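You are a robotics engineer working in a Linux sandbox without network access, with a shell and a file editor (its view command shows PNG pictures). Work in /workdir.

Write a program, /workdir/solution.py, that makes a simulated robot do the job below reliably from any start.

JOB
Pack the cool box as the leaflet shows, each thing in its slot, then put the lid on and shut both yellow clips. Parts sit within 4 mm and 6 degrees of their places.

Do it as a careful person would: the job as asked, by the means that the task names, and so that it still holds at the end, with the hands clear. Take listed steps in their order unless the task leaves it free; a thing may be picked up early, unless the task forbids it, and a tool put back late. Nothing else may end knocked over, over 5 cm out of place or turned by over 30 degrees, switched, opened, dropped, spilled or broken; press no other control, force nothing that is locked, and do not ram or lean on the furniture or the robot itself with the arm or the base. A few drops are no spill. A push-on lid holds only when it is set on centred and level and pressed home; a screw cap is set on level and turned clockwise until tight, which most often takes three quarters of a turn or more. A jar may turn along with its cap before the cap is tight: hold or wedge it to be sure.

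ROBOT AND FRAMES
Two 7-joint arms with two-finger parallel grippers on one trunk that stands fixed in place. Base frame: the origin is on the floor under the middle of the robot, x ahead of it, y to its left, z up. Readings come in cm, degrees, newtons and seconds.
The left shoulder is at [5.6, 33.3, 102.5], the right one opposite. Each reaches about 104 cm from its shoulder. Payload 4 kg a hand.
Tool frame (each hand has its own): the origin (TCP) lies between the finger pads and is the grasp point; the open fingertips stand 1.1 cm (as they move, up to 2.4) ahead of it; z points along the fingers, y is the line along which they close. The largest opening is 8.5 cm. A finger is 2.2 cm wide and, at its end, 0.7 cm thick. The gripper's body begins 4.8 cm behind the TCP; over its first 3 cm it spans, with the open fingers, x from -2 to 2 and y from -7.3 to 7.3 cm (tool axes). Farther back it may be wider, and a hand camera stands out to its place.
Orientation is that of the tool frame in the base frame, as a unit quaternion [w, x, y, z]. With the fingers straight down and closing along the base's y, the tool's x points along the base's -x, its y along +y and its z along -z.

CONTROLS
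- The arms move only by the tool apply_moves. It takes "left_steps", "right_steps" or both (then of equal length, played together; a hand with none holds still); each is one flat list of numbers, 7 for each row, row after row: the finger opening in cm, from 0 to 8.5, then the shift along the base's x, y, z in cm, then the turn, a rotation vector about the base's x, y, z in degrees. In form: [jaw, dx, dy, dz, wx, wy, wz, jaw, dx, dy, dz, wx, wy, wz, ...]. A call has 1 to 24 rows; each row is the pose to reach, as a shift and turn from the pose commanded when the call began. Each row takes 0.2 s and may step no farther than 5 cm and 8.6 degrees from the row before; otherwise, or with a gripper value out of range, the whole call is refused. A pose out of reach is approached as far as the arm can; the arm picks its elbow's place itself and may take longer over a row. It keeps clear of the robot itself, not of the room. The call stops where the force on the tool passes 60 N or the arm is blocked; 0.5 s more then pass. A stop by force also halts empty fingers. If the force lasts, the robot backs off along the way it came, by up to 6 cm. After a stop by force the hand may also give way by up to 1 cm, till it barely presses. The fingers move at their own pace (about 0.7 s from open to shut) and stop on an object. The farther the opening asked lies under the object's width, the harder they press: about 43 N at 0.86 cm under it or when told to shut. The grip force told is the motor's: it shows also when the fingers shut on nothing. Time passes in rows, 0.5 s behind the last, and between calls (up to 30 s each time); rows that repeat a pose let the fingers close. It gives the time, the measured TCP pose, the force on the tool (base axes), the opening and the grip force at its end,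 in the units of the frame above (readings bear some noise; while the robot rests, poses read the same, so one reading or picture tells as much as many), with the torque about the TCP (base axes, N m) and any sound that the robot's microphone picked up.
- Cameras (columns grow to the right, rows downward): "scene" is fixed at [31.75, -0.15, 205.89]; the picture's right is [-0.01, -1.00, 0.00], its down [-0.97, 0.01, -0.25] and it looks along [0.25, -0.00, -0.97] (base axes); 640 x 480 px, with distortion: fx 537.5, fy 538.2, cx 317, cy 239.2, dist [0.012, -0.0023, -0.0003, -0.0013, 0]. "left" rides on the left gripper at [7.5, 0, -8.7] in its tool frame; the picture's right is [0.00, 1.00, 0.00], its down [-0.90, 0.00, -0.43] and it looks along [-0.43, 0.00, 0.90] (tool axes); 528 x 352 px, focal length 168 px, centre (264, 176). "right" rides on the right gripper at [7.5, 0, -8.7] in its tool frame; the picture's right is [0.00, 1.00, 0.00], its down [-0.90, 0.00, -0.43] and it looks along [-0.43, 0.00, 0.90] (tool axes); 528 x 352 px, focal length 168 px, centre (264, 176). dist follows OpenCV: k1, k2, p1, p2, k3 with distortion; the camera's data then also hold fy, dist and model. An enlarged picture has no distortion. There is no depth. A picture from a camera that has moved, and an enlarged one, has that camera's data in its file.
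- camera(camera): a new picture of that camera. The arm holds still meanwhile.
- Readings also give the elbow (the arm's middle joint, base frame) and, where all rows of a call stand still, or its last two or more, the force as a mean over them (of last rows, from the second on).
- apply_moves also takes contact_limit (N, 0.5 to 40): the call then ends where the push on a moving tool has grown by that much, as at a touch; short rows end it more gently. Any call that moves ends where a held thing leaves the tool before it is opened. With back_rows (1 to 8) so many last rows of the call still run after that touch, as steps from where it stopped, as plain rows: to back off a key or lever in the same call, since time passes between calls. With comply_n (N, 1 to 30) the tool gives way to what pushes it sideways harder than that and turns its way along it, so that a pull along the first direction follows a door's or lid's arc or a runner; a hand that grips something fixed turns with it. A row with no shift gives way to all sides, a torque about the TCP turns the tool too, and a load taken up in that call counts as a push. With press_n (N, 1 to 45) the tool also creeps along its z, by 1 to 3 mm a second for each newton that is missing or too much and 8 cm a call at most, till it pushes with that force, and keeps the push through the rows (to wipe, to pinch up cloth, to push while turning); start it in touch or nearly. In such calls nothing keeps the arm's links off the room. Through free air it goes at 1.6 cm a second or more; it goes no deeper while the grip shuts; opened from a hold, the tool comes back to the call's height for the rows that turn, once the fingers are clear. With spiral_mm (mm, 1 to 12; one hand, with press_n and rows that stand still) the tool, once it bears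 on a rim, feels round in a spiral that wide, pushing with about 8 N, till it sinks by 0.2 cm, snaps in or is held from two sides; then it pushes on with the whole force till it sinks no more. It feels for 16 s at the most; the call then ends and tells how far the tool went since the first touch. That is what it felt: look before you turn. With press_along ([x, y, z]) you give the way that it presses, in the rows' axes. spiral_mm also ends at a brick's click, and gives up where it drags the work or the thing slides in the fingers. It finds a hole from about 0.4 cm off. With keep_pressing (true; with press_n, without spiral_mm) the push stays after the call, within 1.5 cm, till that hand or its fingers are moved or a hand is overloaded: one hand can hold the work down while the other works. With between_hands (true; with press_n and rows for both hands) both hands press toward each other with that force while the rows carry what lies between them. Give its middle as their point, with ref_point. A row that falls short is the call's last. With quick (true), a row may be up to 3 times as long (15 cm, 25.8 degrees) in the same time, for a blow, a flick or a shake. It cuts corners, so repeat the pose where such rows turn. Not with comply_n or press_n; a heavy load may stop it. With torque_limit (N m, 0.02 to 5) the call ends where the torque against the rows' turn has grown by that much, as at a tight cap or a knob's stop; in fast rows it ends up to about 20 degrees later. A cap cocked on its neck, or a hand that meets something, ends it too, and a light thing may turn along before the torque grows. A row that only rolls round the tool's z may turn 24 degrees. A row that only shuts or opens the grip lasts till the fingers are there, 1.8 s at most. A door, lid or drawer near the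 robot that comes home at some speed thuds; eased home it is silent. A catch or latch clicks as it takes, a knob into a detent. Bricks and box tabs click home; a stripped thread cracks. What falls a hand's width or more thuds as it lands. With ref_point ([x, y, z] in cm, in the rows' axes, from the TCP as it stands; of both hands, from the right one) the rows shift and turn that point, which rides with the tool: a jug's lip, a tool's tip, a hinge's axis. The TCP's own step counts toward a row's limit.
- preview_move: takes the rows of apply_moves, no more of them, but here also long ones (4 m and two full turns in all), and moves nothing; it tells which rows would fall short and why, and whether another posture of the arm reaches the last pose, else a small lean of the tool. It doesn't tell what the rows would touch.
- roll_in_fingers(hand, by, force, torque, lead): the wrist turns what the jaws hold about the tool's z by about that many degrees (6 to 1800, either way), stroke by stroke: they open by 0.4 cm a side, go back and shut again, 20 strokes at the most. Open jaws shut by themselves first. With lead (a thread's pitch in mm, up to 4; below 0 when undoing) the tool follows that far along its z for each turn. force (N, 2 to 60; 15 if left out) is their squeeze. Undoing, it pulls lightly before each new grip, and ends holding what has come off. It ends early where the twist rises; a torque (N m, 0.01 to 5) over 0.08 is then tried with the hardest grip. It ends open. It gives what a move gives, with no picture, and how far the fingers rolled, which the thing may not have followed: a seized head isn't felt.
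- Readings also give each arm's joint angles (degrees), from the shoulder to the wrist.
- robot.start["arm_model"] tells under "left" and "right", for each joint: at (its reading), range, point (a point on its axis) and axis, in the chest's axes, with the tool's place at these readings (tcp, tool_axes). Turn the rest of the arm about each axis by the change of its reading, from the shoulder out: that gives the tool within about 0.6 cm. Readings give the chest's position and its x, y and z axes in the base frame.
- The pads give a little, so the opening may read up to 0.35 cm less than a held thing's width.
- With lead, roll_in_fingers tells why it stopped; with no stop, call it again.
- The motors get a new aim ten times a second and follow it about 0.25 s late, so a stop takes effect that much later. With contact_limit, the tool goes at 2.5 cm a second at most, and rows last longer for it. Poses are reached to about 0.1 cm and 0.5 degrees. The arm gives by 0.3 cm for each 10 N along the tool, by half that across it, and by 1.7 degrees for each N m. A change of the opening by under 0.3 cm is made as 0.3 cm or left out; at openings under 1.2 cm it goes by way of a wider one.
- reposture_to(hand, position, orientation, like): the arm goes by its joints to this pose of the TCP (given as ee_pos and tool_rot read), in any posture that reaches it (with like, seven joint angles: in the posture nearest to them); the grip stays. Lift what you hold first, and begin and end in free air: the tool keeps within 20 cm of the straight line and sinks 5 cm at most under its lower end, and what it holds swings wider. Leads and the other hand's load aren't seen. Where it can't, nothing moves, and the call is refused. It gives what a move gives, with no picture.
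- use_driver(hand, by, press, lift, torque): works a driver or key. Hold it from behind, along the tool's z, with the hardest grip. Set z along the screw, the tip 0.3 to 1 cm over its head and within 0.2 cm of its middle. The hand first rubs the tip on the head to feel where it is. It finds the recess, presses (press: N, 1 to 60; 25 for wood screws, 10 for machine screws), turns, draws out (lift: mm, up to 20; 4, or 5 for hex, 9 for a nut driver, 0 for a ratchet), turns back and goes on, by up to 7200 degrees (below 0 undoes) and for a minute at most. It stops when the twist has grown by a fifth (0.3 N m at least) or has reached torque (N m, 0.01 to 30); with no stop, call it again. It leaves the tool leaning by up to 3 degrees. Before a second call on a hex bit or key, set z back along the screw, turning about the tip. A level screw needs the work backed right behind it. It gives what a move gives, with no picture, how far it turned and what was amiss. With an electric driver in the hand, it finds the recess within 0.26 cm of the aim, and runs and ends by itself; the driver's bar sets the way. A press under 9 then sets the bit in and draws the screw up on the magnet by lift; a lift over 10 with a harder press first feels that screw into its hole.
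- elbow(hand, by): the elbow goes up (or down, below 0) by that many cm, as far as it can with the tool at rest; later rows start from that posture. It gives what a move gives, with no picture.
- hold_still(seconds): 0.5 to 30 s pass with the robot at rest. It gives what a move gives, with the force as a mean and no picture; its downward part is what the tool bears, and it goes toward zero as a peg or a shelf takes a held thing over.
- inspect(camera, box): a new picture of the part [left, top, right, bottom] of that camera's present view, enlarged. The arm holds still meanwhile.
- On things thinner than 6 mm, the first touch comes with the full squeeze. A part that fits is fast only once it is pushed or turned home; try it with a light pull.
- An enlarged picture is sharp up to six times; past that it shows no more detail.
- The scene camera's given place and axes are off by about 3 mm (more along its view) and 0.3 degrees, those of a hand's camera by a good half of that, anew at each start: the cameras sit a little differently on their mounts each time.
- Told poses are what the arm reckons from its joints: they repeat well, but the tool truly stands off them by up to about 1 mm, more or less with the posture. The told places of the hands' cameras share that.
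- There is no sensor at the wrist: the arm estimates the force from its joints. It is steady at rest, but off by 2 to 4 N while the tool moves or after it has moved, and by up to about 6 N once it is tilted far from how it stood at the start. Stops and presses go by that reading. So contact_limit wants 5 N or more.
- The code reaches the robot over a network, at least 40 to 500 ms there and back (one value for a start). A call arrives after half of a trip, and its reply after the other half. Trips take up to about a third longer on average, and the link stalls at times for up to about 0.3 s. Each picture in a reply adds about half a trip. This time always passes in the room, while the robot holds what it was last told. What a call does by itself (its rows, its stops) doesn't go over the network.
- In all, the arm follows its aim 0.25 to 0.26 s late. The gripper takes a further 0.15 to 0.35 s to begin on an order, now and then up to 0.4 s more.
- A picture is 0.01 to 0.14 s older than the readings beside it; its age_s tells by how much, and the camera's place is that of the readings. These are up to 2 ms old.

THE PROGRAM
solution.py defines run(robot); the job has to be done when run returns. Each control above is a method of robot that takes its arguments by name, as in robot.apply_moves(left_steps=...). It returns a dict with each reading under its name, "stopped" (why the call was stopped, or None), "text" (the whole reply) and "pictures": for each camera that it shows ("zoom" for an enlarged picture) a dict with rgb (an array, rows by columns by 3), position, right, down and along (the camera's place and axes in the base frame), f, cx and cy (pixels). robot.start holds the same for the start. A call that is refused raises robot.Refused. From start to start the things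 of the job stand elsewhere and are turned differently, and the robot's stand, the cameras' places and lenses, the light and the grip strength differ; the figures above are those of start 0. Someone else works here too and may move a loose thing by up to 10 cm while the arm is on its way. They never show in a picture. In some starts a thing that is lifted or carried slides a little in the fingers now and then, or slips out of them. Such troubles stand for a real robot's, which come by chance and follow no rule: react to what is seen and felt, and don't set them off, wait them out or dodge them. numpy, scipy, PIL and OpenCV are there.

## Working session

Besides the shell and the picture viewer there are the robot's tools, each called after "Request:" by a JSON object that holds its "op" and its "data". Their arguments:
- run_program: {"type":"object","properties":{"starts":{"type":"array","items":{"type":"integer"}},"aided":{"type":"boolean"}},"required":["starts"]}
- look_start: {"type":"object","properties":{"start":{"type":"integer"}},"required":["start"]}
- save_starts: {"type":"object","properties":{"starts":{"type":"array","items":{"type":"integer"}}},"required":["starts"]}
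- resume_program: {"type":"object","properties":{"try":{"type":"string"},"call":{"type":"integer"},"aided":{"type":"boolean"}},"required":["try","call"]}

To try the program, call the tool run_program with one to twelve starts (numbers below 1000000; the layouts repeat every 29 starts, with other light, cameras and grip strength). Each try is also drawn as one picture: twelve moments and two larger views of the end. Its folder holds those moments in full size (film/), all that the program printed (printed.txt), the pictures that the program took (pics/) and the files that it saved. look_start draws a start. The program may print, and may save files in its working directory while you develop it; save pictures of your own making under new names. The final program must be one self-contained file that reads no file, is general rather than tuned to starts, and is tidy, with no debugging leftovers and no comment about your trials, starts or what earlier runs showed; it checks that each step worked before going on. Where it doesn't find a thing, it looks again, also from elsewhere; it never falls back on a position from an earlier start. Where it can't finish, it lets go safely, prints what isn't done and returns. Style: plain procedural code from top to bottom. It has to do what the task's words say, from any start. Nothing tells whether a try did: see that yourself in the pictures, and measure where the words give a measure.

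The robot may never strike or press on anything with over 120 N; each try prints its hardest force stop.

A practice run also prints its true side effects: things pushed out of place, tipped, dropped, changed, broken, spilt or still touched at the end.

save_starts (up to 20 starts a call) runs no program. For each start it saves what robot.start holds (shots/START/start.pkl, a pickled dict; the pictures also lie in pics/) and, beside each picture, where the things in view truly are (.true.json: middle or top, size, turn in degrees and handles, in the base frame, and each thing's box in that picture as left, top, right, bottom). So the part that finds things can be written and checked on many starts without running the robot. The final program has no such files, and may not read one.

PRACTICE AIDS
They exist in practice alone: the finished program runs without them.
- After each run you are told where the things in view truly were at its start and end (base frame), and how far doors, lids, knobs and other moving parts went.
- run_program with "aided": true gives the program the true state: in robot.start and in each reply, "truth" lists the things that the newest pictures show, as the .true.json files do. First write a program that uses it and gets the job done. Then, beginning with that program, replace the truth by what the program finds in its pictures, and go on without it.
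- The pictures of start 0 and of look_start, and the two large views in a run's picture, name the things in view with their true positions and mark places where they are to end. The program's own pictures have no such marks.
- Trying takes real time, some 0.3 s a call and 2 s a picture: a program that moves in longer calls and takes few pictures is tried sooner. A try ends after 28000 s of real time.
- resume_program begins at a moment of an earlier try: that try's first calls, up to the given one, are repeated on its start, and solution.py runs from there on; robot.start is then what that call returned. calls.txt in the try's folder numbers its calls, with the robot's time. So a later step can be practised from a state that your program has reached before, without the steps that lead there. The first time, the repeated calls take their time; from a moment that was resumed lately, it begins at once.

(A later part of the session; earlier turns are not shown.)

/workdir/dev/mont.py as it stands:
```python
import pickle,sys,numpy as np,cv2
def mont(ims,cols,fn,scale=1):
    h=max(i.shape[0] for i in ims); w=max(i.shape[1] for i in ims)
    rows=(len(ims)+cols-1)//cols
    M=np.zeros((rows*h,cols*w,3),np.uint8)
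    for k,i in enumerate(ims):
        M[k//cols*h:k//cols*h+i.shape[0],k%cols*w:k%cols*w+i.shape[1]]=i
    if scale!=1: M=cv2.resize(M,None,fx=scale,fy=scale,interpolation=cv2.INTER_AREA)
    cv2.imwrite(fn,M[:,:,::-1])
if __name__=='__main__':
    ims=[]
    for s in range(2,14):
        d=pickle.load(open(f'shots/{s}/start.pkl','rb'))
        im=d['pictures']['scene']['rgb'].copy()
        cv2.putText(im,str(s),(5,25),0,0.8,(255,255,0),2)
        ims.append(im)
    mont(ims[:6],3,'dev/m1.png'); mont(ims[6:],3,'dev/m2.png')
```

View /workdir/dev/m1.png

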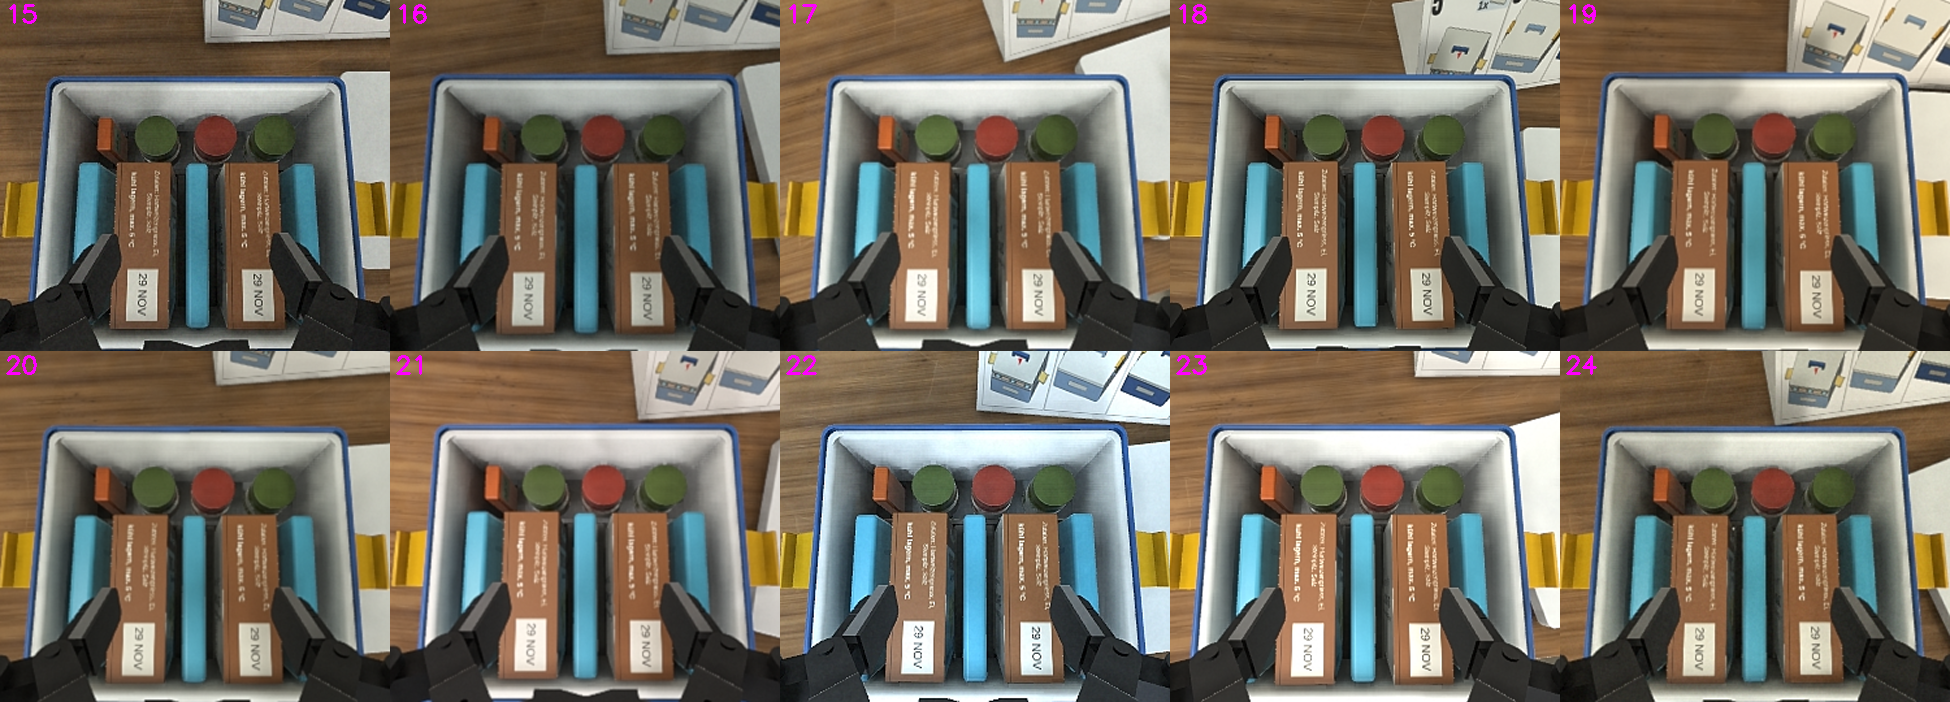

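View /workdir/dev/m2.png

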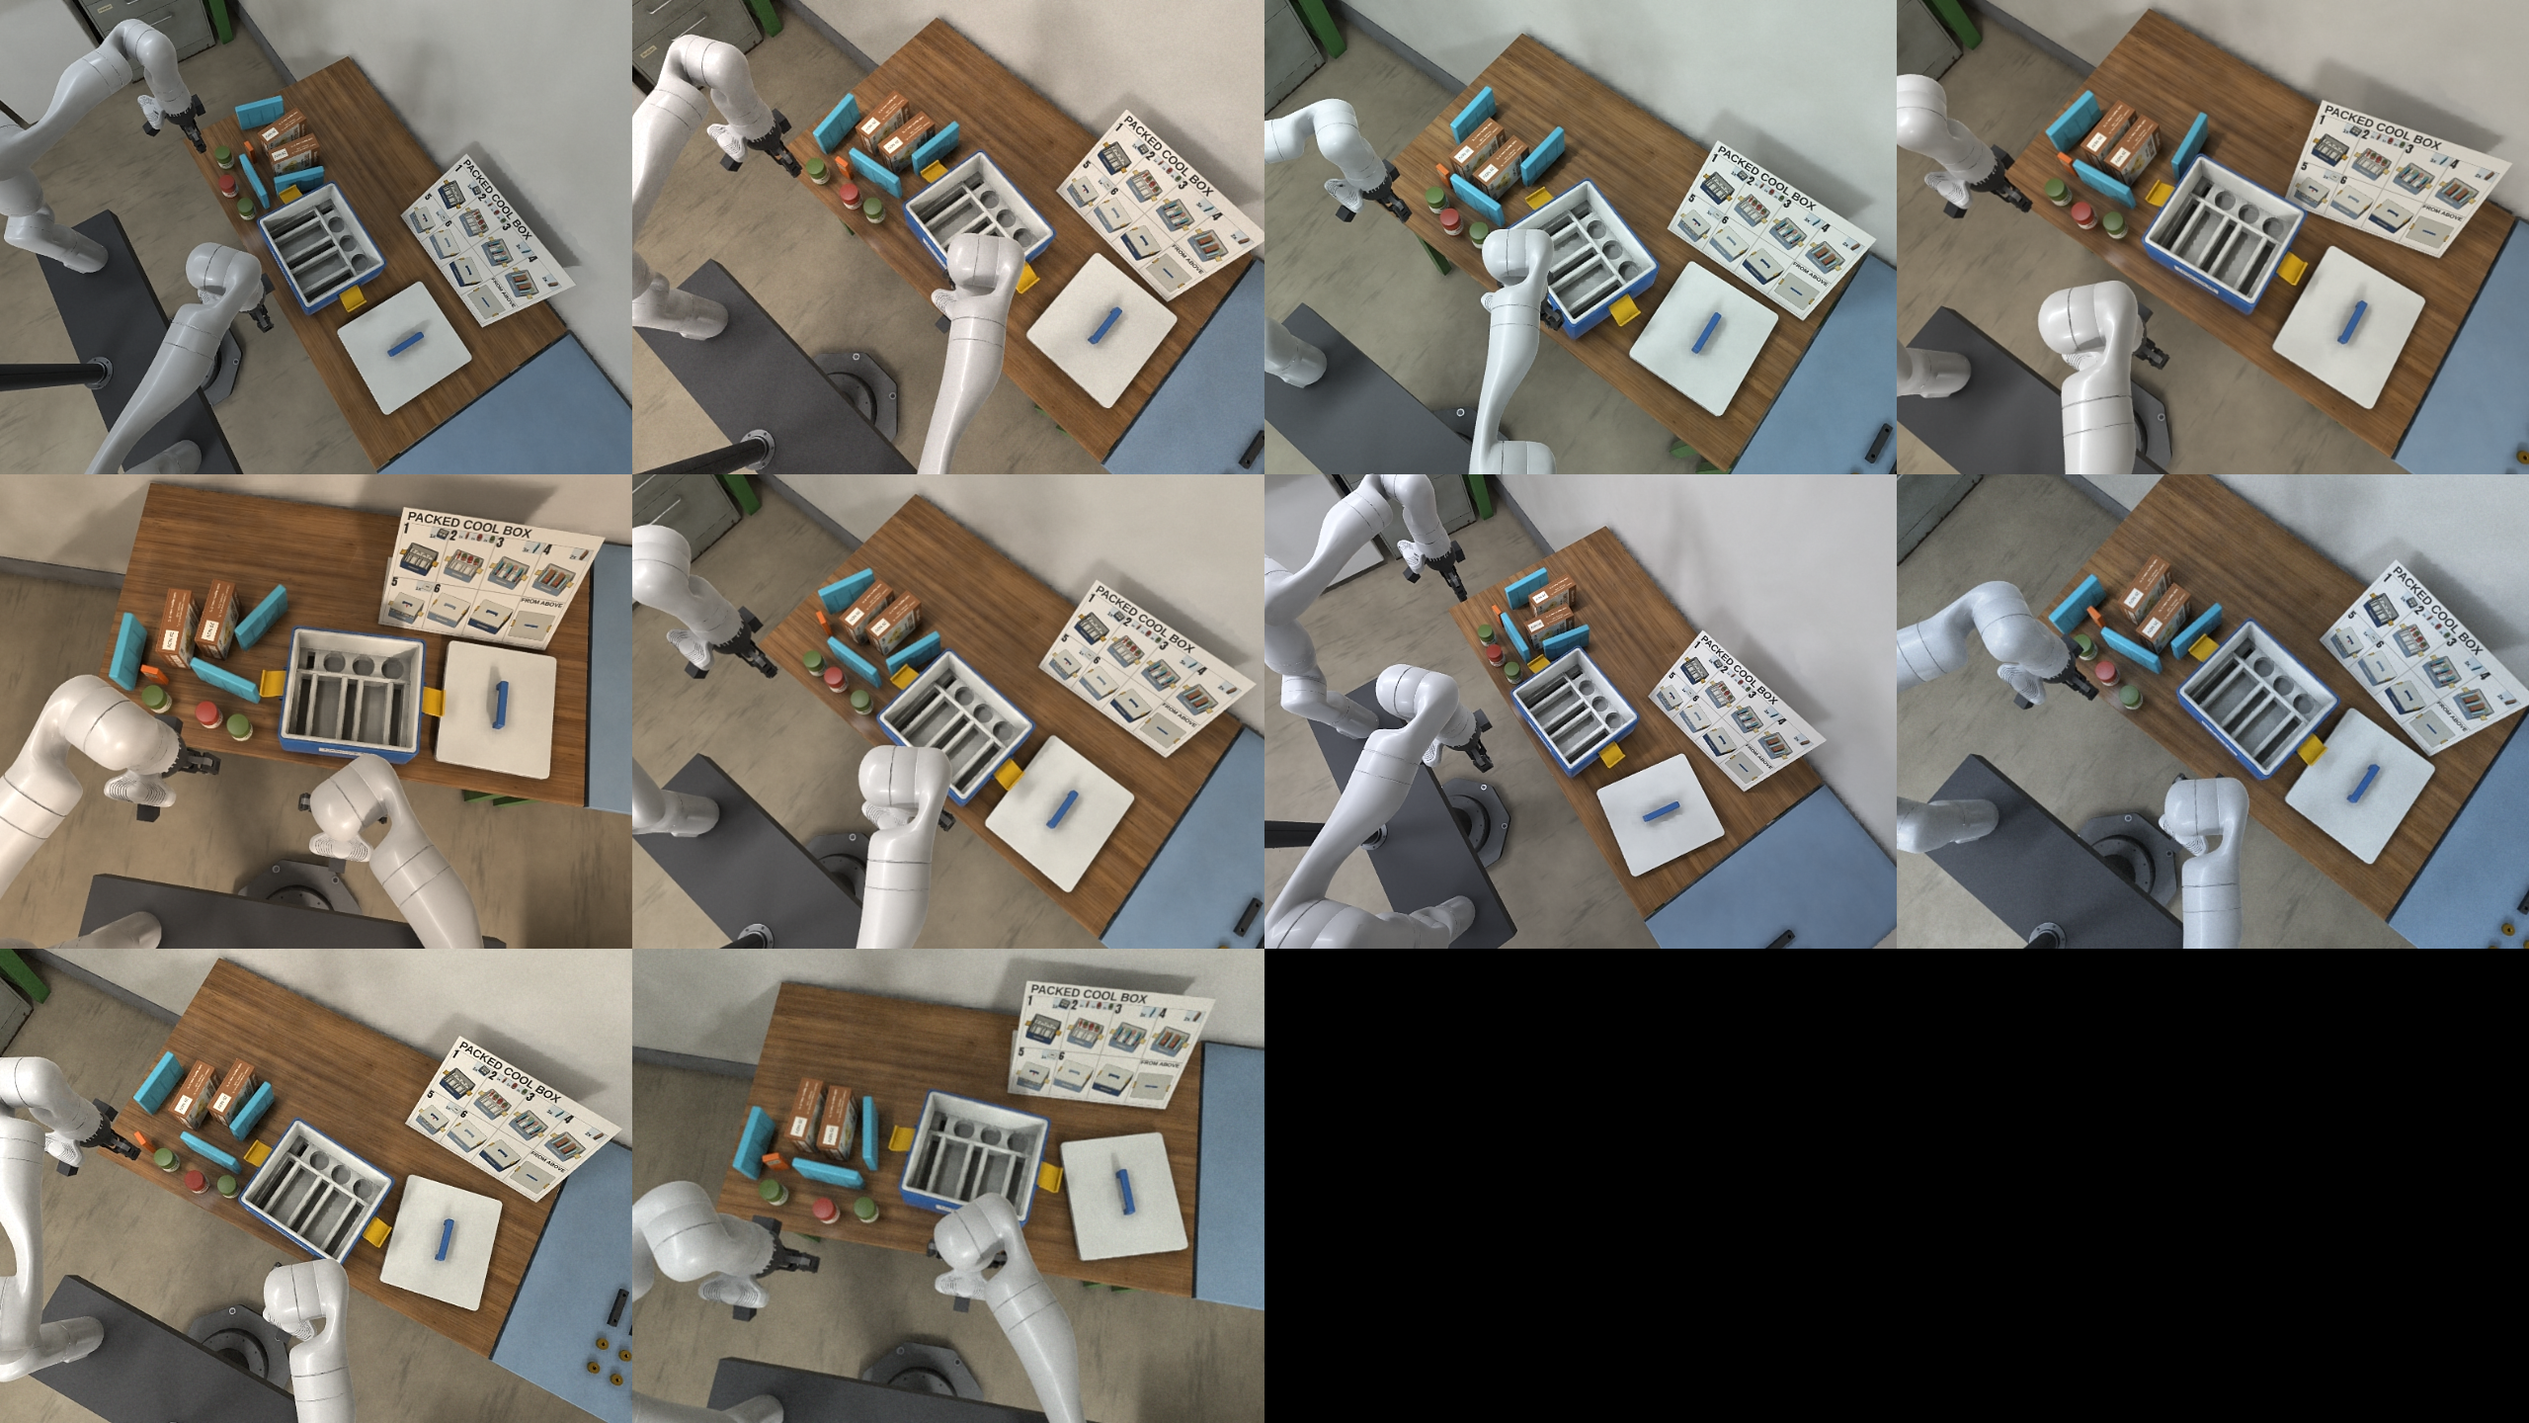

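```bash
cd /workdir; cmp solution.py dev/final.py && echo same; ls runs | tail -15; ls runs/034_start15 runs/034_start15/pics | head -120; cat dev/t_end.py
```

```text
same
032_start273
032_start274
032_start275
033_start297
033_start298
034_start15
034_start16
034_start17
034_start18
034_start19
034_start20
034_start21
034_start22
034_start23
034_start24
runs/034_start15:
calls.txt
film
film.png
pics
printed.txt
solution.py

runs/034_start15/pics:
000_left.json
000_left.png
000_right.json
000_right.png
000_scene.json
000_scene.png
005_zoom.json
005_zoom.png
008_left.json
008_left.png
012_zoom.json
012_zoom.png
015_zoom.json
015_zoom.png
017_zoom.json
017_zoom.png
022_zoom.json
022_zoom.png
031_zoom.json
031_zoom.png
033_left.json
033_left.png
041_left.json
041_left.png
051_left.json
051_left.png
066_left.json
066_left.png
068_zoom.json
068_zoom.png
071_zoom.json
071_zoom.png
073_zoom.json
073_zoom.png
078_zoom.json
078_zoom.png
087_zoom.json
087_zoom.png
089_left.json
089_left.png
097_left.json
097_left.png
105_left.json
105_left.png
118_left.json
118_left.png
120_zoom.json
120_zoom.png
122_zoom.json
122_zoom.png
125_zoom.json
125_zoom.png
130_zoom.json
130_zoom.png
138_zoom.json
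138_zoom.png
140_left.json
140_left.png
146_left.json
146_left.png
155_left.json
155_left.png
165_left.json
165_left.png
167_zoom.json
167_zoom.png
170_zoom.json
170_zoom.png
172_zoom.json
172_zoom.png
177_zoom.json
177_zoom.png
184_zoom.json
184_zoom.png
186_left.json
186_left.png
194_left.json
194_left.png
201_left.json
201_left.png
213_left.json
213_left.png
215_zoom.json
215_zoom.png
217_zoom.json
217_zoom.png
219_zoom.json
219_zoom.png
224_zoom.json
224_zoom.png
231_zoom.json
231_zoom.png
233_left.json
233_left.png
242_left.json
242_left.png
250_left.json
250_left.png
259_left.json
259_left.png
262_zoom.json
262_zoom.png
264_zoom.json
264_zoom.png
266_zoom.json
266_zoom.png
270_zoom.json
270_zoom.png
276_zoom.json
276_zoom.png
278_left.json
import sys,glob,json,os
from mont import mont
exec(open('/workdir/dev/final.py').read())
from PIL import Image
np.set_printoptions(precision=1,suppress=True,linewidth=200)
M=np.eye(4); M[:3,:3]=np.transpose([[0,1,0],[-0.903,0,-0.43],[-0.43,0,0.903]]); M[:3,3]=(7.5,0,-8.7)
def pic(f,hand):
    s=json.load(open(f[:-3]+'json')); s['rgb']=np.array(Image.open(f).convert('RGB'))
    eye=np.eye(4); eye[:3]=np.transpose([s['right'],s['down'],s['along'],s['position']]); T=eye@inverse(M); q=Rotation.from_matrix(T[:3,:3]).as_quat()
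    now['readings']={hand+'_ee_pos':T[:3,3],hand+'_tool_rot':[q[3],*q[:3]],hand+'_gripper_width':8.5}
    return develop(s,hand),s
ims=[];leaf=[]
for run in sys.argv[1:]:
    now.update(balance={},mount={'left':np.eye(4),'right':np.eye(4)})
    d=f'/workdir/runs/{run}/pics/'; f=sorted(glob.glob(d+'*_right.png'))[1]
    z=[g for g in sorted(glob.glob(d+'*_zoom.png')) if g<f][-1]
    p0,_=pic(z,'right'); p,s=pic(f,'right')
    box=at_height(fit('box',search('box',[p0])[0][1],[p0],(2,2,.5,0,0,5),1.5)[0],0)
    box,sup,m=fit('box',box,[p],(2,2,0,0,0,5),0.8,(0,0,.15,.12,.12,0)); p['eye']=p['eye']@m; now['box']=box
    out=[]
    for slot in SLOTS:
        g=in_slot(slot,FLOOR); q,sp,_=fit(slot[0],g,[p],(.4,.4,0,0,0,5),.6); e=inverse(g)@q
        out.append(f"{slot[0][:3]} {np.linalg.norm(e[:2,3])*10:.1f}mm {heading_of(e):+.1f}d ({sp:.2f})")
    print(run,' | '.join(out))
    im=s['rgb'][20:290,114:414].copy(); im=cv2.resize(im,None,fx=1.3,fy=1.3,interpolation=cv2.INTER_CUBIC); cv2.putText(im,run[9:],(5,22),0,.8,(255,0,255),2); ims.append(im)
    sc=np.array(Image.open(d+'000_scene.png').convert('RGB')); leaf.append(sc)
mont(ims,5,'m1.png'); mont(leaf,4,'m2.png')
```

```bash
cd /workdir; sed -n 1,560p solution.py
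```

```text
"""Pack the cool box as its leaflet shows, put the lid on and shut both clips.

Lengths are in cm, angles in degrees, poses are 4 x 4 matrices in the base frame.
A thing's own x runs along its length, its y across it and its z up. The box's own x points
to its row of jars and its origin lies on the floor of the room, under its middle.
"""
import cv2
import numpy as np
from scipy.ndimage import map_coordinates
from scipy.optimize import least_squares
from scipy.spatial.transform import Rotation

TABLE, FLOOR, RIM = 74.0, 75.8, 88.0    # heights of the table, the box's floor and its rim
HIGH = 100.0                            # from this height up a hand can swing over everything
LOADED = HIGH + 6                       # the same with a thing in the hand
CARRY = RIM + 2.8                       # the height of a carried thing's bottom
LID_HEIGHT = 90.4                       # of the middle of the seated lid
EASY_POSTURE = np.array([0, 45, 0, 70, 0, 50, 0.0])
SIDE = {"left": 1, "right": -1}
OTHER = {"left": "right", "right": "left"}
PARKED = {"left": (38, 52, 112), "right": (40, -45, 112)}

JARS = ("basil", "tomato")
LYING = ("flat logger", "edgewise logger")      # a fallen logger; its own x points to its foot
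NAMES = {"basil": "basil pesto jar", "tomato": "tomato pesto jar", "ice": "ice pack",
         "pasta": "tortelloni pack", "logger": "temperature logger", "flat logger": "fallen logger",
         "edgewise logger": "fallen logger", "lid": "lid", "askew lid": "lid"}
# kind: length, width where it is gripped, height
SIZES = {"basil": (5.2, 5.2, 8), "tomato": (5.2, 5.2, 8), "ice": (16, 2.2, 11),
         "pasta": (16, 5.5, 11), "logger": (4, 1.6, 8.8), "flat logger": (8.8, 4, 1.6),
         "edgewise logger": (8.8, 1.6, 4), "lid": (30.2, 1.8, 6.4), "askew lid": (30.2, 1.8, 6.4)}
# kind: the fingertips' place ahead of its middle and under its top, and the opening that holds it
GRIPS = {"basil": (0.35, 1.7, 4.0), "tomato": (0.35, 1.7, 4.0), "ice": (0.7, 1.7, 1.0),
         "pasta": (0.8, 2.2, 4.85), "logger": (0.35, 1.3, 0.4), "flat logger": (-1.8, 0.6, 2.8),
         "edgewise logger": (-1.8, 2.2, 0.4), "lid": (0.65, 1.8, 0.6), "askew lid": (0.65, 1.8, 0.6)}

# What the program knows at present: the robot and its last readings, the openings asked for,
# what the hands hold, the box's pose and the cameras' corrections.
now = {}


class Trouble(Exception):
    """A step did not work."""


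def need(condition, complaint):
    if not condition:
        raise Trouble(complaint)


# ---------------------------------------------------------------- poses

def frame(place=(0, 0, 0), turn=(0, 0, 0)):
    pose = np.eye(4)
    pose[:3, :3] = Rotation.from_rotvec(turn, degrees=True).as_matrix()
    pose[:3, 3] = place
    return pose


def upright(x, y, z, heading=0.0):
    return frame((x, y, z), (0, 0, heading))


def tool(place, heading, pitch):
    """A tool pose: fingers down, leaning by pitch toward heading, the camera on that side."""
    return upright(*place, heading) @ frame(turn=(0, -pitch, 0)) @ np.diag([1.0, -1, -1, 1])


def at_height(pose, z):
    return frame((0, 0, z - pose[2, 3])) @ pose


def carry(pose, points):
    """Points given in the frame of this pose, in the frame that the pose is given in."""
    return np.asarray(points, float) @ pose[:3, :3].T + pose[:3, 3]


def inverse(pose):
    return np.linalg.inv(pose)


def turn_of(pose):
    return Rotation.from_matrix(pose[:3, :3]).as_rotvec(degrees=True)


def heading_of(pose):
    return np.degrees(np.arctan2(pose[1, 0], pose[0, 0]))


def tilt_of(pose):
    return np.degrees(np.arccos(np.clip(pose[2, 2], -1, 1)))


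def apart(a, b):
    return np.linalg.norm(a[:3, 3] - b[:3, 3])


def unit(vectors):
    return vectors / np.maximum(np.linalg.norm(vectors, axis=-1, keepdims=True), 1e-9)


# ---------------------------------------------------------------- the arms

def reading(hand, name):
    return now["readings"][hand + "_" + name]


def tool_pose(hand):
    w, x, y, z = reading(hand, "tool_rot")
    return frame(reading(hand, "ee_pos"), Rotation.from_quat([x, y, z, w]).as_rotvec(degrees=True))


def arm_at(hand, angles):
    """The tool's pose, and a point and the direction of each joint's axis, at these angles."""
    model = now["robot"].start["arm_model"][hand]
    axes, points = unit(np.array(model["axis"])), np.array(model["point"])
    turns = Rotation.from_rotvec(axes * (angles - model["at"])[:, None], degrees=True).as_matrix()
    link = np.eye(4)
    link[:3, :3] = np.transpose(now["robot"].start["chest axes"])
    link[:3, 3] = now["robot"].start["chest position"]
    for i, turn in enumerate(turns):
        step = np.eye(4)
        step[:3, :3], step[:3, 3] = turn, points[i] - turn @ points[i]
        points[i], axes[i] = carry(link, points[i]), link[:3, :3] @ axes[i]
        link = link @ step
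    end = np.eye(4)
    end[:3, :3], end[:3, 3] = np.transpose(model["tool_axes"]), model["tcp"]
    return link @ end, points, axes


def posture_for(hand, goal):
    """Joint angles near the easy posture that reach this pose, or None."""
    low, high = np.transpose(now["robot"].start["arm_model"][hand]["range"])
    angles = EASY_POSTURE
    for step in range(60):
        pose, points, axes = arm_at(hand, angles)
        miss = np.r_[goal[:3, 3] - pose[:3, 3], 30 * np.radians(turn_of(goal @ inverse(pose)))]
        slope = np.vstack([np.cross(axes, pose[:3, 3] - points).T, 30 * axes.T])
        change = np.degrees(slope.T @ np.linalg.solve(slope @ slope.T + 4 * np.eye(6), miss))
        if step < 40:
            change += 0.2 * (np.eye(7) - np.linalg.pinv(slope) @ slope) @ (EASY_POSTURE - angles)
        angles = np.clip(angles + change * 15 / max(15, np.abs(change).max()), low + 2, high - 2)
    return angles if np.linalg.norm(miss) < 0.3 else None


def from_shoulder(hand, pose):
    """From the shoulder to the wrist, with the tool at this pose."""
    return carry(pose, (0, 0, -31)) - (6, 33 * SIDE[hand], 102.5)


def drawn_back(hand, pose, way):
    """The pose, that much nearer to the shoulder."""
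    return frame(-way * unit(from_shoulder(hand, pose) * (1, 1, 0))) @ pose


def in_reach(hand, pose):
    """Whether the arm reaches this pose, and the one above it from which it is approached."""
    return all(28 < np.linalg.norm(from_shoulder(hand, at_height(pose, z))) < 72.3
               for z in (pose[2, 3], max(pose[2, 3], HIGH)))


def tip(opening):
    """How far the fingertips stand ahead of the TCP."""
    return np.sqrt(5.75 ** 2 - (opening / 2 - 0.57) ** 2) - 3.3


def hand_parts(opening):
    """The corners of the hand's convex parts in the tool frame: fingers, links, palm and body."""
    def part(*levels):
        return np.array([(x, y, z) for xs, ys, z in levels for x in xs for y in ys], float)

    pad, end, narrow, wide = opening / 2, tip(opening), (-1.1, 1.1), (-2, 2)
    finger = [part((narrow, (pad, pad + 0.7), end), (narrow, (pad, pad + 0.7), end - 0.6)),
              part((narrow, (pad, pad + 1.3), end - 0.6), (narrow, (pad, pad + 1.3), end - 3.8)),
              part((narrow, (pad, pad + 1.3), end - 3.8), ((-1.4, 1.4), (pad, pad + 3.1), end - 5.1)),
              part(((-1.4, 1.4), (pad + 1, pad + 3.1), end - 5.1), ((-1.4, 1.4), (4, 6.8), -7.2)),
              part((wide, (pad, pad + 1.3), end - 3.9), (wide, (0.6, 2), -6.3))]
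    body = [part((wide, (-3.2, 3.2), -4.8), ((-3.2, 3.2), (-4.2, 4.2), -7.2)),
            part(((-1.4, 1.4), (-6.8, 6.8), -7.2), ((-1.4, 1.4), (-6.8, 6.8), -8.8)),
            part(((-3.5, 3.5), (-4.2, 4.2), -7.2), ((-4.6, 4.6), (-4.6, 4.6), -22)),
            part(((-6, -3.5), (-2.2, 2.2), -8.2), ((-6, -3.5), (-2.2, 2.2), -12)),
            part(((6.5, 9.5), (-1.5, 1.5), -8.3), ((6.5, 9.5), (-1.5, 1.5), -11.3)),
            part(((3, 7.5), (-4.8, 4.8), -14), ((3, 7.5), (-4.8, 4.8), -16))]
    return finger + [corners * (1, -1, 1) for corners in finger] + body


def rows_to(hand, goal, step):
    """Rows that go straight to goal, gently at both ends, by at most step cm a row."""
    start = tool_pose(hand)
    whole = np.r_[goal[:3, 3] - start[:3, 3], turn_of(goal @ inverse(start))]
    count = int(1.5 * max(np.linalg.norm(whole[:3]) / step, np.linalg.norm(whole[3:]) / 8)) + 1
    part = np.arange(1, count + 1) / count
    return np.outer(part * part * (3 - 2 * part), whole)


def play(hand, rows, **limits):
    """Run these rows at the present opening. False if they were stopped."""
    steps = np.column_stack([np.full(len(rows), now["opening"][hand]), rows])
    now["readings"] = now["robot"].apply_moves(**{hand + "_steps": steps.ravel().tolist()}, **limits)
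    if "click" in now["readings"]["text"]:
        now["clicked"] = True
    return not now["readings"]["stopped"]


def move(hand, goal, step=4.0, **limits):
    """Go straight to goal. False if the move was stopped or fell short."""
    rows = rows_to(hand, goal, step)
    while len(rows) > 24:
        if not play(hand, rows[:24], **limits):
            return False
        rows = rows[24:] - rows[23]
    return play(hand, rows, **limits) and apart(tool_pose(hand), goal) < 1


def move_exactly(hand, goal, step=4.0, **limits):
    """Go straight to goal, and take up what is left of the way."""
    if not move(hand, goal, step, **limits):
        return False
    for _ in range(2):
        if apart(tool_pose(hand), goal) > 0.04 and not move(hand, goal):
            return False
    return True


def set_opening(hand, opening):
    now["opening"][hand] = float(np.clip(opening, 0, 8.5))
    return play(hand, np.zeros((5, 6)))


def swing(hand, goal):
    """Go to goal by the joints, high over the table, and end in an easy posture."""
    angles = posture_for(hand, goal)
    if angles is None:
        return move(hand, goal)
    x, y, z, w = Rotation.from_matrix(goal[:3, :3]).as_quat().tolist()
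    try:
        now["readings"] = now["robot"].reposture_to(
            hand=hand, position=goal[:3, 3].tolist(), orientation=[w, x, y, z], like=angles.tolist())
    except now["robot"].Refused:
        return move(hand, goal)
    return not now["readings"]["stopped"]


def rise(hand, height=HIGH):
    pose = tool_pose(hand)
    if pose[2, 3] < height - 1:
        move(hand, at_height(pose, height), 2.0)


def travel(hand, goal):
    """Go up, across and down to goal."""
    rise(hand)
    across = swing(hand, at_height(goal, max(goal[2, 3], HIGH)))
    need(across and (goal[2, 3] >= HIGH or move(hand, goal)),
         f"the {hand} hand did not get to {goal[:3, 3].round()}")


def park(hand):
    goal = tool(PARKED[hand], 0, 20)
    if apart(tool_pose(hand), goal) > 2:
        travel(hand, goal)


# ---------------------------------------------------------------- pictures

# name: the hues, the saturations and the least brightness that count as this colour
COLOURS = {
    "cyan": ((175, 203), (0.22, 1.1), 0.14),
    "blue": ((207, 240), (0.35, 1.1), 0.12),
    "green": ((58, 125), (0.12, 1.1), 0.14),
    "red": ((-20, 11), (0.22, 1.1), 0.18),
    "orange": ((11, 21.5), (0.55, 1.1), 0.25),
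    "brown": ((14, 24.5), (0.45, 0.8), 0.18),
    "yellow": ((38, 56), (0.45, 1.1), 0.22),
    "white": ((-60, 360), (-0.1, 0.2), 0.42),
}


def ramp(values, low, high):
    return np.clip((values - low) / (high - low), 0, 1)


def look(hand, part=None):
    """A picture of a hand's camera, or of a part of its view."""
    if part is None:
        return develop(now["robot"].camera(camera=hand)["pictures"][hand], hand)
    return develop(now["robot"].inspect(camera=hand, box=list(part))["pictures"]["zoom"], hand)


def develop(shot, hand):
    """The shot with balanced colours, the camera's corrected pose and a mask of what the hand leaves open."""
    eye = np.eye(4)
    eye[:3] = np.transpose([shot["right"], shot["down"], shot["along"], shot["position"]])
    rgb = shot["rgb"].astype(np.float32) / 255
    if hand not in now["balance"]:
        top = rgb.max(2)
        pale = (rgb.min(2) > 0.7 * top) & (top < 0.98)
        white = np.median(rgb[pale & (top >= np.percentile(top[pale], 80))], axis=0)
        now["balance"][hand] = white.mean() / white
    rgb *= now["balance"][hand]
    hsv = cv2.cvtColor(cv2.GaussianBlur(rgb, (0, 0), 0.7), cv2.COLOR_RGB2HSV)
    hsv[..., 0] = (hsv[..., 0] + 40) % 360 - 40
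    picture = {"rgb": rgb, "hsv": hsv, "eye": eye @ now["mount"][hand], "f": shot["f"],
               "centre": np.array([shot["cx"], shot["cy"]]) - 0.5, "open": np.ones(rgb.shape[:2], np.uint8)}
    for corners in hand_parts(reading(hand, "gripper_width") + 0.5)[:11]:
        picture = hidden_by(picture, carry(tool_pose(hand), corners))
    picture["open"][[0, 1, 2, -3, -2, -1]] = picture["open"][:, [0, 1, 2, -3, -2, -1]] = 0
    return picture


def hidden_by(picture, corners):
    """The picture without what lies behind the convex body with these corners."""
    hull = cv2.convexHull(project(picture, corners).round().astype(np.int32))
    return dict(picture, open=cv2.fillConvexPoly(picture["open"].copy(), hull, 0))


def likeness(picture, colour):
    """From 0 to 1 for each pixel: how well it fits the colour."""
    if colour not in picture:
        hue, saturation, value = picture["hsv"].transpose(2, 0, 1)
        (hue_low, hue_high), (pale, deep), dark = COLOURS[colour]
        picture[colour] = (ramp(hue, hue_low - 3, hue_low) * ramp(hue, hue_high + 3, hue_high)
                           * ramp(saturation, pale - 0.07, pale) * ramp(saturation, deep + 0.07, deep)
                           * ramp(value, 0.7 * dark, dark))
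    return picture[colour]


def project(picture, points, eye=None):
    """The pixels at which these points show; far outside for points behind the camera."""
    seen = carry(inverse(picture["eye"] if eye is None else eye), points)
    return picture["centre"] + picture["f"] * seen[..., :2] / np.maximum(seen[..., 2:], 1e-3)


def in_view(picture, pixels):
    """Which pixels lie in the picture and clear of the hand."""
    return sample(picture["open"], pixels) > 0


def sample(image, pixels):
    if image.ndim == 3:
        return np.stack([sample(image[..., channel], pixels) for channel in range(3)], -1)
    return map_coordinates(image, [pixels[..., 1], pixels[..., 0]], order=1, mode="nearest")


# ---------------------------------------------------------------- fitting outlines

def slab(length, width, corner, low, high, edge):
    """Points on a block with rounded upright corners and rounded upper and lower edges."""
    angles = np.radians(np.concatenate([np.linspace(a, a + 90, 13) for a in (0, 90, 180, 270)]))
    outward = np.column_stack([np.cos(angles), np.sin(angles)])
    quadrants = np.repeat([(1, 1), (-1, 1), (-1, -1), (1, -1)], 13, 0)
    middles = quadrants * (length / 2 - corner, width / 2 - corner)
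    rings = [(middles + outward * (corner - edge + edge * np.cos(a)), np.full(len(middles), z))
             for a in np.radians([0, 20, 40, 60, 90])
             for z in (high - edge + edge * np.sin(a), low + edge - edge * np.sin(a))]
    return np.vstack([np.column_stack(ring) for ring in rings])


# kind: the part whose outline is fitted, and that part's colour. A lid that lies askew on the
# white rim is told by its handle.
SHAPES = {
    "ice": (slab(16, 2.2, 0.45, -5.5, 5.5, 0.45), "cyan"),
    "pasta": (slab(15.8, 5.3, 0, 5.5, 5.5, 0), "brown"),
    "basil": (slab(4.9, 4.9, 2.45, 2.9, 4, 0.1), "green"),
    "tomato": (slab(4.9, 4.9, 2.45, 2.9, 4, 0.1), "red"),
    "logger": (slab(4, 1.6, 0.45, -4.4, 4.4, 0.45), "orange"),
    "flat logger": (slab(8.8, 4, 0.45, -0.8, 0.8, 0.45), "orange"),
    "edgewise logger": (slab(8.8, 1.6, 0.45, -2, 2, 0.45), "orange"),
    "lid": (slab(30.2, 26.4, 1.5, -2.4, -0.52, 0.2), "white"),
    "askew lid": (slab(10.5, 1.8, 0.3, 2, 3.2, 0.3), "blue"),
    "box": (slab(25.2, 29, 1.2, RIM - 0.85, RIM - 0.15, 0.35), "white"),
}


def outline(kind, pose, picture, count=120):
    """Points along a thing's outline, in its own frame, and for each a point a little farther along."""
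    cloud = SHAPES[kind][0]
    rays = carry(pose, cloud) - picture["eye"][:3, 3]
    flat = rays[:, :2] / np.maximum(-rays[:, 2:], 0.5)
    ring = cv2.convexHull(flat.astype(np.float32), returnPoints=False)[:, 0]
    ring = cloud[np.r_[ring, ring[0]]]
    way = np.r_[0, np.cumsum(np.linalg.norm(np.diff(ring, axis=0), axis=1))]
    stops = (np.arange(count) + 0.5) * way[-1] / count
    return [np.column_stack([np.interp(stops + lead, way, axis) for axis in ring.T]) for lead in (0, 0.01)]


def find_edges(kind, pose, picture, reach):
    """Outline points in view, the outward direction at each, the edge found and whether there is one."""
    points, ahead = outline(kind, pose, picture)
    pixels = project(picture, carry(pose, points))
    along = unit(project(picture, carry(pose, ahead)) - pixels)
    shown = in_view(picture, pixels)
    points, pixels, along = points[shown], pixels[shown], along[shown]
    outward = along[:, ::-1] * (-1, 1)
    scale = picture["f"] / carry(inverse(picture["eye"]) @ pose, points)[:, 2]
    span = np.maximum(reach * scale, 2.0)[:, None]
    steps = np.arange(-np.ceil(span.max(initial=2)) - 3, np.ceil(span.max(initial=2)) + 3.1, 0.5)
    grid = (pixels[:, None, None] + outward[:, None, None] * steps[:, None, None]
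            + along[:, None, None] * np.array([-1.5, 0, 1.5])[:, None])
    rgb = sample(picture["rgb"], grid).mean(2)
    own = sample(likeness(picture, SHAPES[kind][1]), grid).mean(2)
    change = np.linalg.norm(rgb[:, 4:] - rgb[:, :-4], axis=2)
    before, strength, after = change[:, 2:-4], change[:, 3:-3], change[:, 4:-2]
    within, beyond, steps = own[:, :-10], own[:, 10:], steps[5:-5]
    if kind == "box":
        beyond = 1 - ramp(rgb[:, 9:-1, 2] / (rgb[:, 9:-1, 0] + 0.02), 1.15, 1.4)
    worth = (ramp(strength, 0.015, 0.08) * within * (1 - 0.85 * beyond) * (1 + strength)
             * (strength >= before) * (strength > after) * (np.abs(steps) <= span) / (1 + (steps / span) ** 2)
             * in_view(picture, grid[:, 5:-5, 1]))
    best = np.arange(len(points)), worth.argmax(1)
    bend = np.minimum(before[best] - 2 * strength[best] + after[best], -1e-6)
    offset = steps[best[1]] + np.clip(0.25 * (before[best] - after[best]) / bend, -0.25, 0.25)
    return points, outward, pixels + outward * offset[:, None], worth[best] > 0.2


def fit(kind, guess, pictures, slack, reach=1.0, mount_slack=(0,) * 6):
    """Fit a thing's outline to the pictures, from a guess that is good to about reach.

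    slack tells how far each shift and turn may stray from the guess (0: not at all), and
    mount_slack the same for the camera on its mount. Gives the pose, the share of the outline in
    view that lies on an edge, and the camera's correction.
    """
    slack = np.r_[slack[:5], 0 if kind in JARS else slack[5], mount_slack].astype(float)
    free, values = slack > 0, np.zeros(np.count_nonzero(slack))

    def unpack(values):
        change = np.zeros(12)
        change[free] = values * slack[free]
        return guess @ frame(change[:3], change[3:6]), frame(change[6:9], change[9:])

    def misses(values):
        pose, mount = unpack(values)
        return np.concatenate([
            ((project(picture, carry(pose, points), picture["eye"] @ mount) - edges) * outward).sum(1)[found]
            for picture, (points, outward, edges, found) in zip(pictures, evidence)])

    for span in reach * np.array([1, 0.7, 0.4, 0.2, 0]):
        pose, mount = unpack(values)
        evidence = [find_edges(kind, pose, dict(picture, eye=picture["eye"] @ mount), span)
                    for picture in pictures]
        tolerance = 0.5 + 4 * span
        values = least_squares(
            lambda v: np.r_[tolerance * np.arctan(misses(v) / tolerance), v], values, max_nfev=8).x
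    pose, mount = unpack(values)
    return pose, np.sum(np.abs(misses(values)) < 1) / max(sum(len(e[0]) for e in evidence), 30), mount


# ---------------------------------------------------------------- finding things

CELL = 0.25
MAP_X, MAP_Y = np.arange(40, 104, CELL), np.arange(-64, 68, CELL)

# kind: the height of its top, that of its origin, the turn after which it looks the same, and
# the patches of its top: colour, weight, place along the thing, length, width, and a hole in the patch
TOPS = {
    "ice": (84.9, 79.5, 180, [("cyan", 1, 0, 15.5, 1.8, 0), ("cyan", -0.6, 0, 18, 4.6, 1)]),
    "pasta": (85, 79.5, 360, [("brown", 0.5, 2.8, 10, 5, 0), ("white", 0.7, -4.8, 4, 2.8, 0),
                              ("white", -0.8, -4.8, 6.2, 5.2, 0.7)]),
    "basil": (82, 78, 0, [("green", 1, 0, 4.6, 4.6, 0), ("green", -0.6, 0, 8, 8, 1)]),
    "tomato": (82, 78, 0, [("red", 1, 0, 4.6, 4.6, 0), ("red", -0.6, 0, 8, 8, 1)]),
    "logger": (82.8, 78.4, 180, [("orange", 1, 0, 3.6, 1.3, 0), ("orange", -1, 0, 6.6, 4.2, 1)]),
    "flat logger": (75.4, 74.8, 180, [("orange", 1, 0, 8.4, 3.6, 0), ("orange", -1, 0, 11.4, 6.6, 1)]),
    "edgewise logger": (77.6, 76, 180, [("orange", 1, 0, 8.4, 1.3, 0), ("orange", -1, 0, 11.4, 4.6, 1)]),
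    "lid": (80.3, 77.2, 180, [("blue", 0.5, 0, 10, 1.3, 0), ("white", 0.5, 0, 17, 9, 2)]),
    "box": (RIM, 0, 180, [("blue", 1, 0, 26.6, 30.4, 0.7), ("white", 0.3, 0, 25, 28.8, 1),
                          ("blue", -1, 0, 24, 28, 2)]),
}


def plan_view(pictures, colour, height):
    """A map of the places at this height that have the colour in the pictures which show them."""
    points = np.stack(np.meshgrid(MAP_X, MAP_Y, height, indexing="ij"), -1)[:, :, 0]
    total, count = np.zeros((2, len(MAP_X), len(MAP_Y)), np.float32)
    for picture in pictures:
        pixels = project(picture, points)
        shown = in_view(picture, pixels)
        total += shown * np.sqrt(sample(likeness(picture, colour), pixels))
        count += shown
    return (total / np.maximum(count, 1)) ** 2


def stencil(heading, along, length, width, band, round_):
    """A patch's cells on the map, with weights that add up to one."""
    half = int((abs(along) + np.hypot(length, width) / 2) / CELL) + 1
    x, y = np.mgrid[-half:half + 1, -half:half + 1] * CELL
    cos, sin = np.cos(np.radians(heading)), np.sin(np.radians(heading))
    depth = np.minimum(length / 2 - np.abs(x * cos + y * sin - along), width / 2 - np.abs(y * cos - x * sin))
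    if round_:
        depth = length / 2 - np.hypot(x, y)
    cells = (depth > 0) & ((depth < band) | (band == 0))
    return (cells / cells.sum()).astype(np.float32)


def search(kind, pictures, count=1, lift=0):
    """The likeliest places of things of this kind, as (score, pose): on the table, or by lift above it."""
    top, middle, period, patches = TOPS[kind]
    maps = {colour: plan_view(pictures, colour, top + lift) for colour in {patch[0] for patch in patches}}
    best, headings = np.full((2, len(MAP_X), len(MAP_Y)), -1.0)
    for heading in np.arange(-90, max(period, 1) - 90, 4):
        score = sum(weight * cv2.filter2D(maps[colour], -1, stencil(heading, *patch, period == 0))
                    for colour, weight, *patch in patches)
        headings[score > best] = heading
        best = np.maximum(best, score)
    cells = np.stack(np.meshgrid(MAP_X, MAP_Y, 0, indexing="ij"), -1)[:, :, 0]
    if kind != "box" and not lift:
        best[np.all(np.abs(carry(inverse(now["box"]), cells)) < (14, 16, 1), axis=2)] = -1
    found = []
    for _ in range(count):
        i, j = np.unravel_index(best.argmax(), best.shape)
        pose = upright(MAP_X[i], MAP_Y[j], middle + lift, headings[i, j])
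        found.append((best[i, j], pose))
        best[np.all(np.abs(carry(inverse(pose), cells)) < (patches[0][3] + 1, 4, 100), axis=2)] = -1
    return found


# ---------------------------------------------------------------- looking round

AHEAD = (66, 0, 462, 264)                           # the part of a hand camera's view before the fingers
ELSEWHERE = [(0, 0, 0), (-6, 7, 4), (5, -7, 2)]     # shifts of the places to look from
LEAST_SCORE = {"ice": 0.5, "pasta": 0.75, "basil": 0.5, "tomato": 0.5, "logger": 0.3, "lid": 0.8}


def camera_at(place, heading, pitch):
    """The tool pose that puts the hand's camera at this place."""
    return tool(place, heading, pitch) @ frame((-7.5, 0, 8.7))


def view(hand, pose, part=None):
    """A picture from this pose of the tool, or from as near to it as the arm reaches."""
    park(OTHER[hand])
    poses = [drawn_back(hand, pose, way) for way in range(20)]
    travel(hand, next((nearer for nearer in poses if in_reach(hand, nearer)), pose))
    if hand not in now["held"] and now["opening"][hand] < 8.5:
        set_opening(hand, 8.5)
    return look(hand, part)


def find_box(hand):
    """Look for the open box afresh. Gives the picture that shows it."""
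    for shift in ELSEWHERE:
        picture = view(hand, camera_at(np.add((65, -2, 121), shift), -10 * SIDE[hand], 20), AHEAD)
        pose, support, _ = fit("box", search("box", [picture])[0][1], [picture], (2, 2, 0.5, 0, 0, 5), 1.5)
        if support > 0.65:
            now["box"] = at_height(pose, 0)
            return picture
    raise Trouble("the cool box is not to be seen")


def calibrate(hand):
    """Measure the height and the lean of the hand's camera on its mount, by the box's rim."""
    find_box(hand)
    picture = view(hand, now["box"] @ camera_at((-2, 0, 108), 0, 32))
    pose, support, mount = fit("box", now["box"], [picture], (2, 2, 0, 0, 0, 5), 0.8,
                               mount_slack=(0, 0, 0.15, 0.12, 0.12, 0))
    need(support > 0.8, "the rim of the cool box is not seen well")
    now["box"], now["mount"][hand] = pose, now["mount"][hand] @ mount


def follow_box(picture):
    """Measure the box's place anew. False if it is no longer about where it was."""
```

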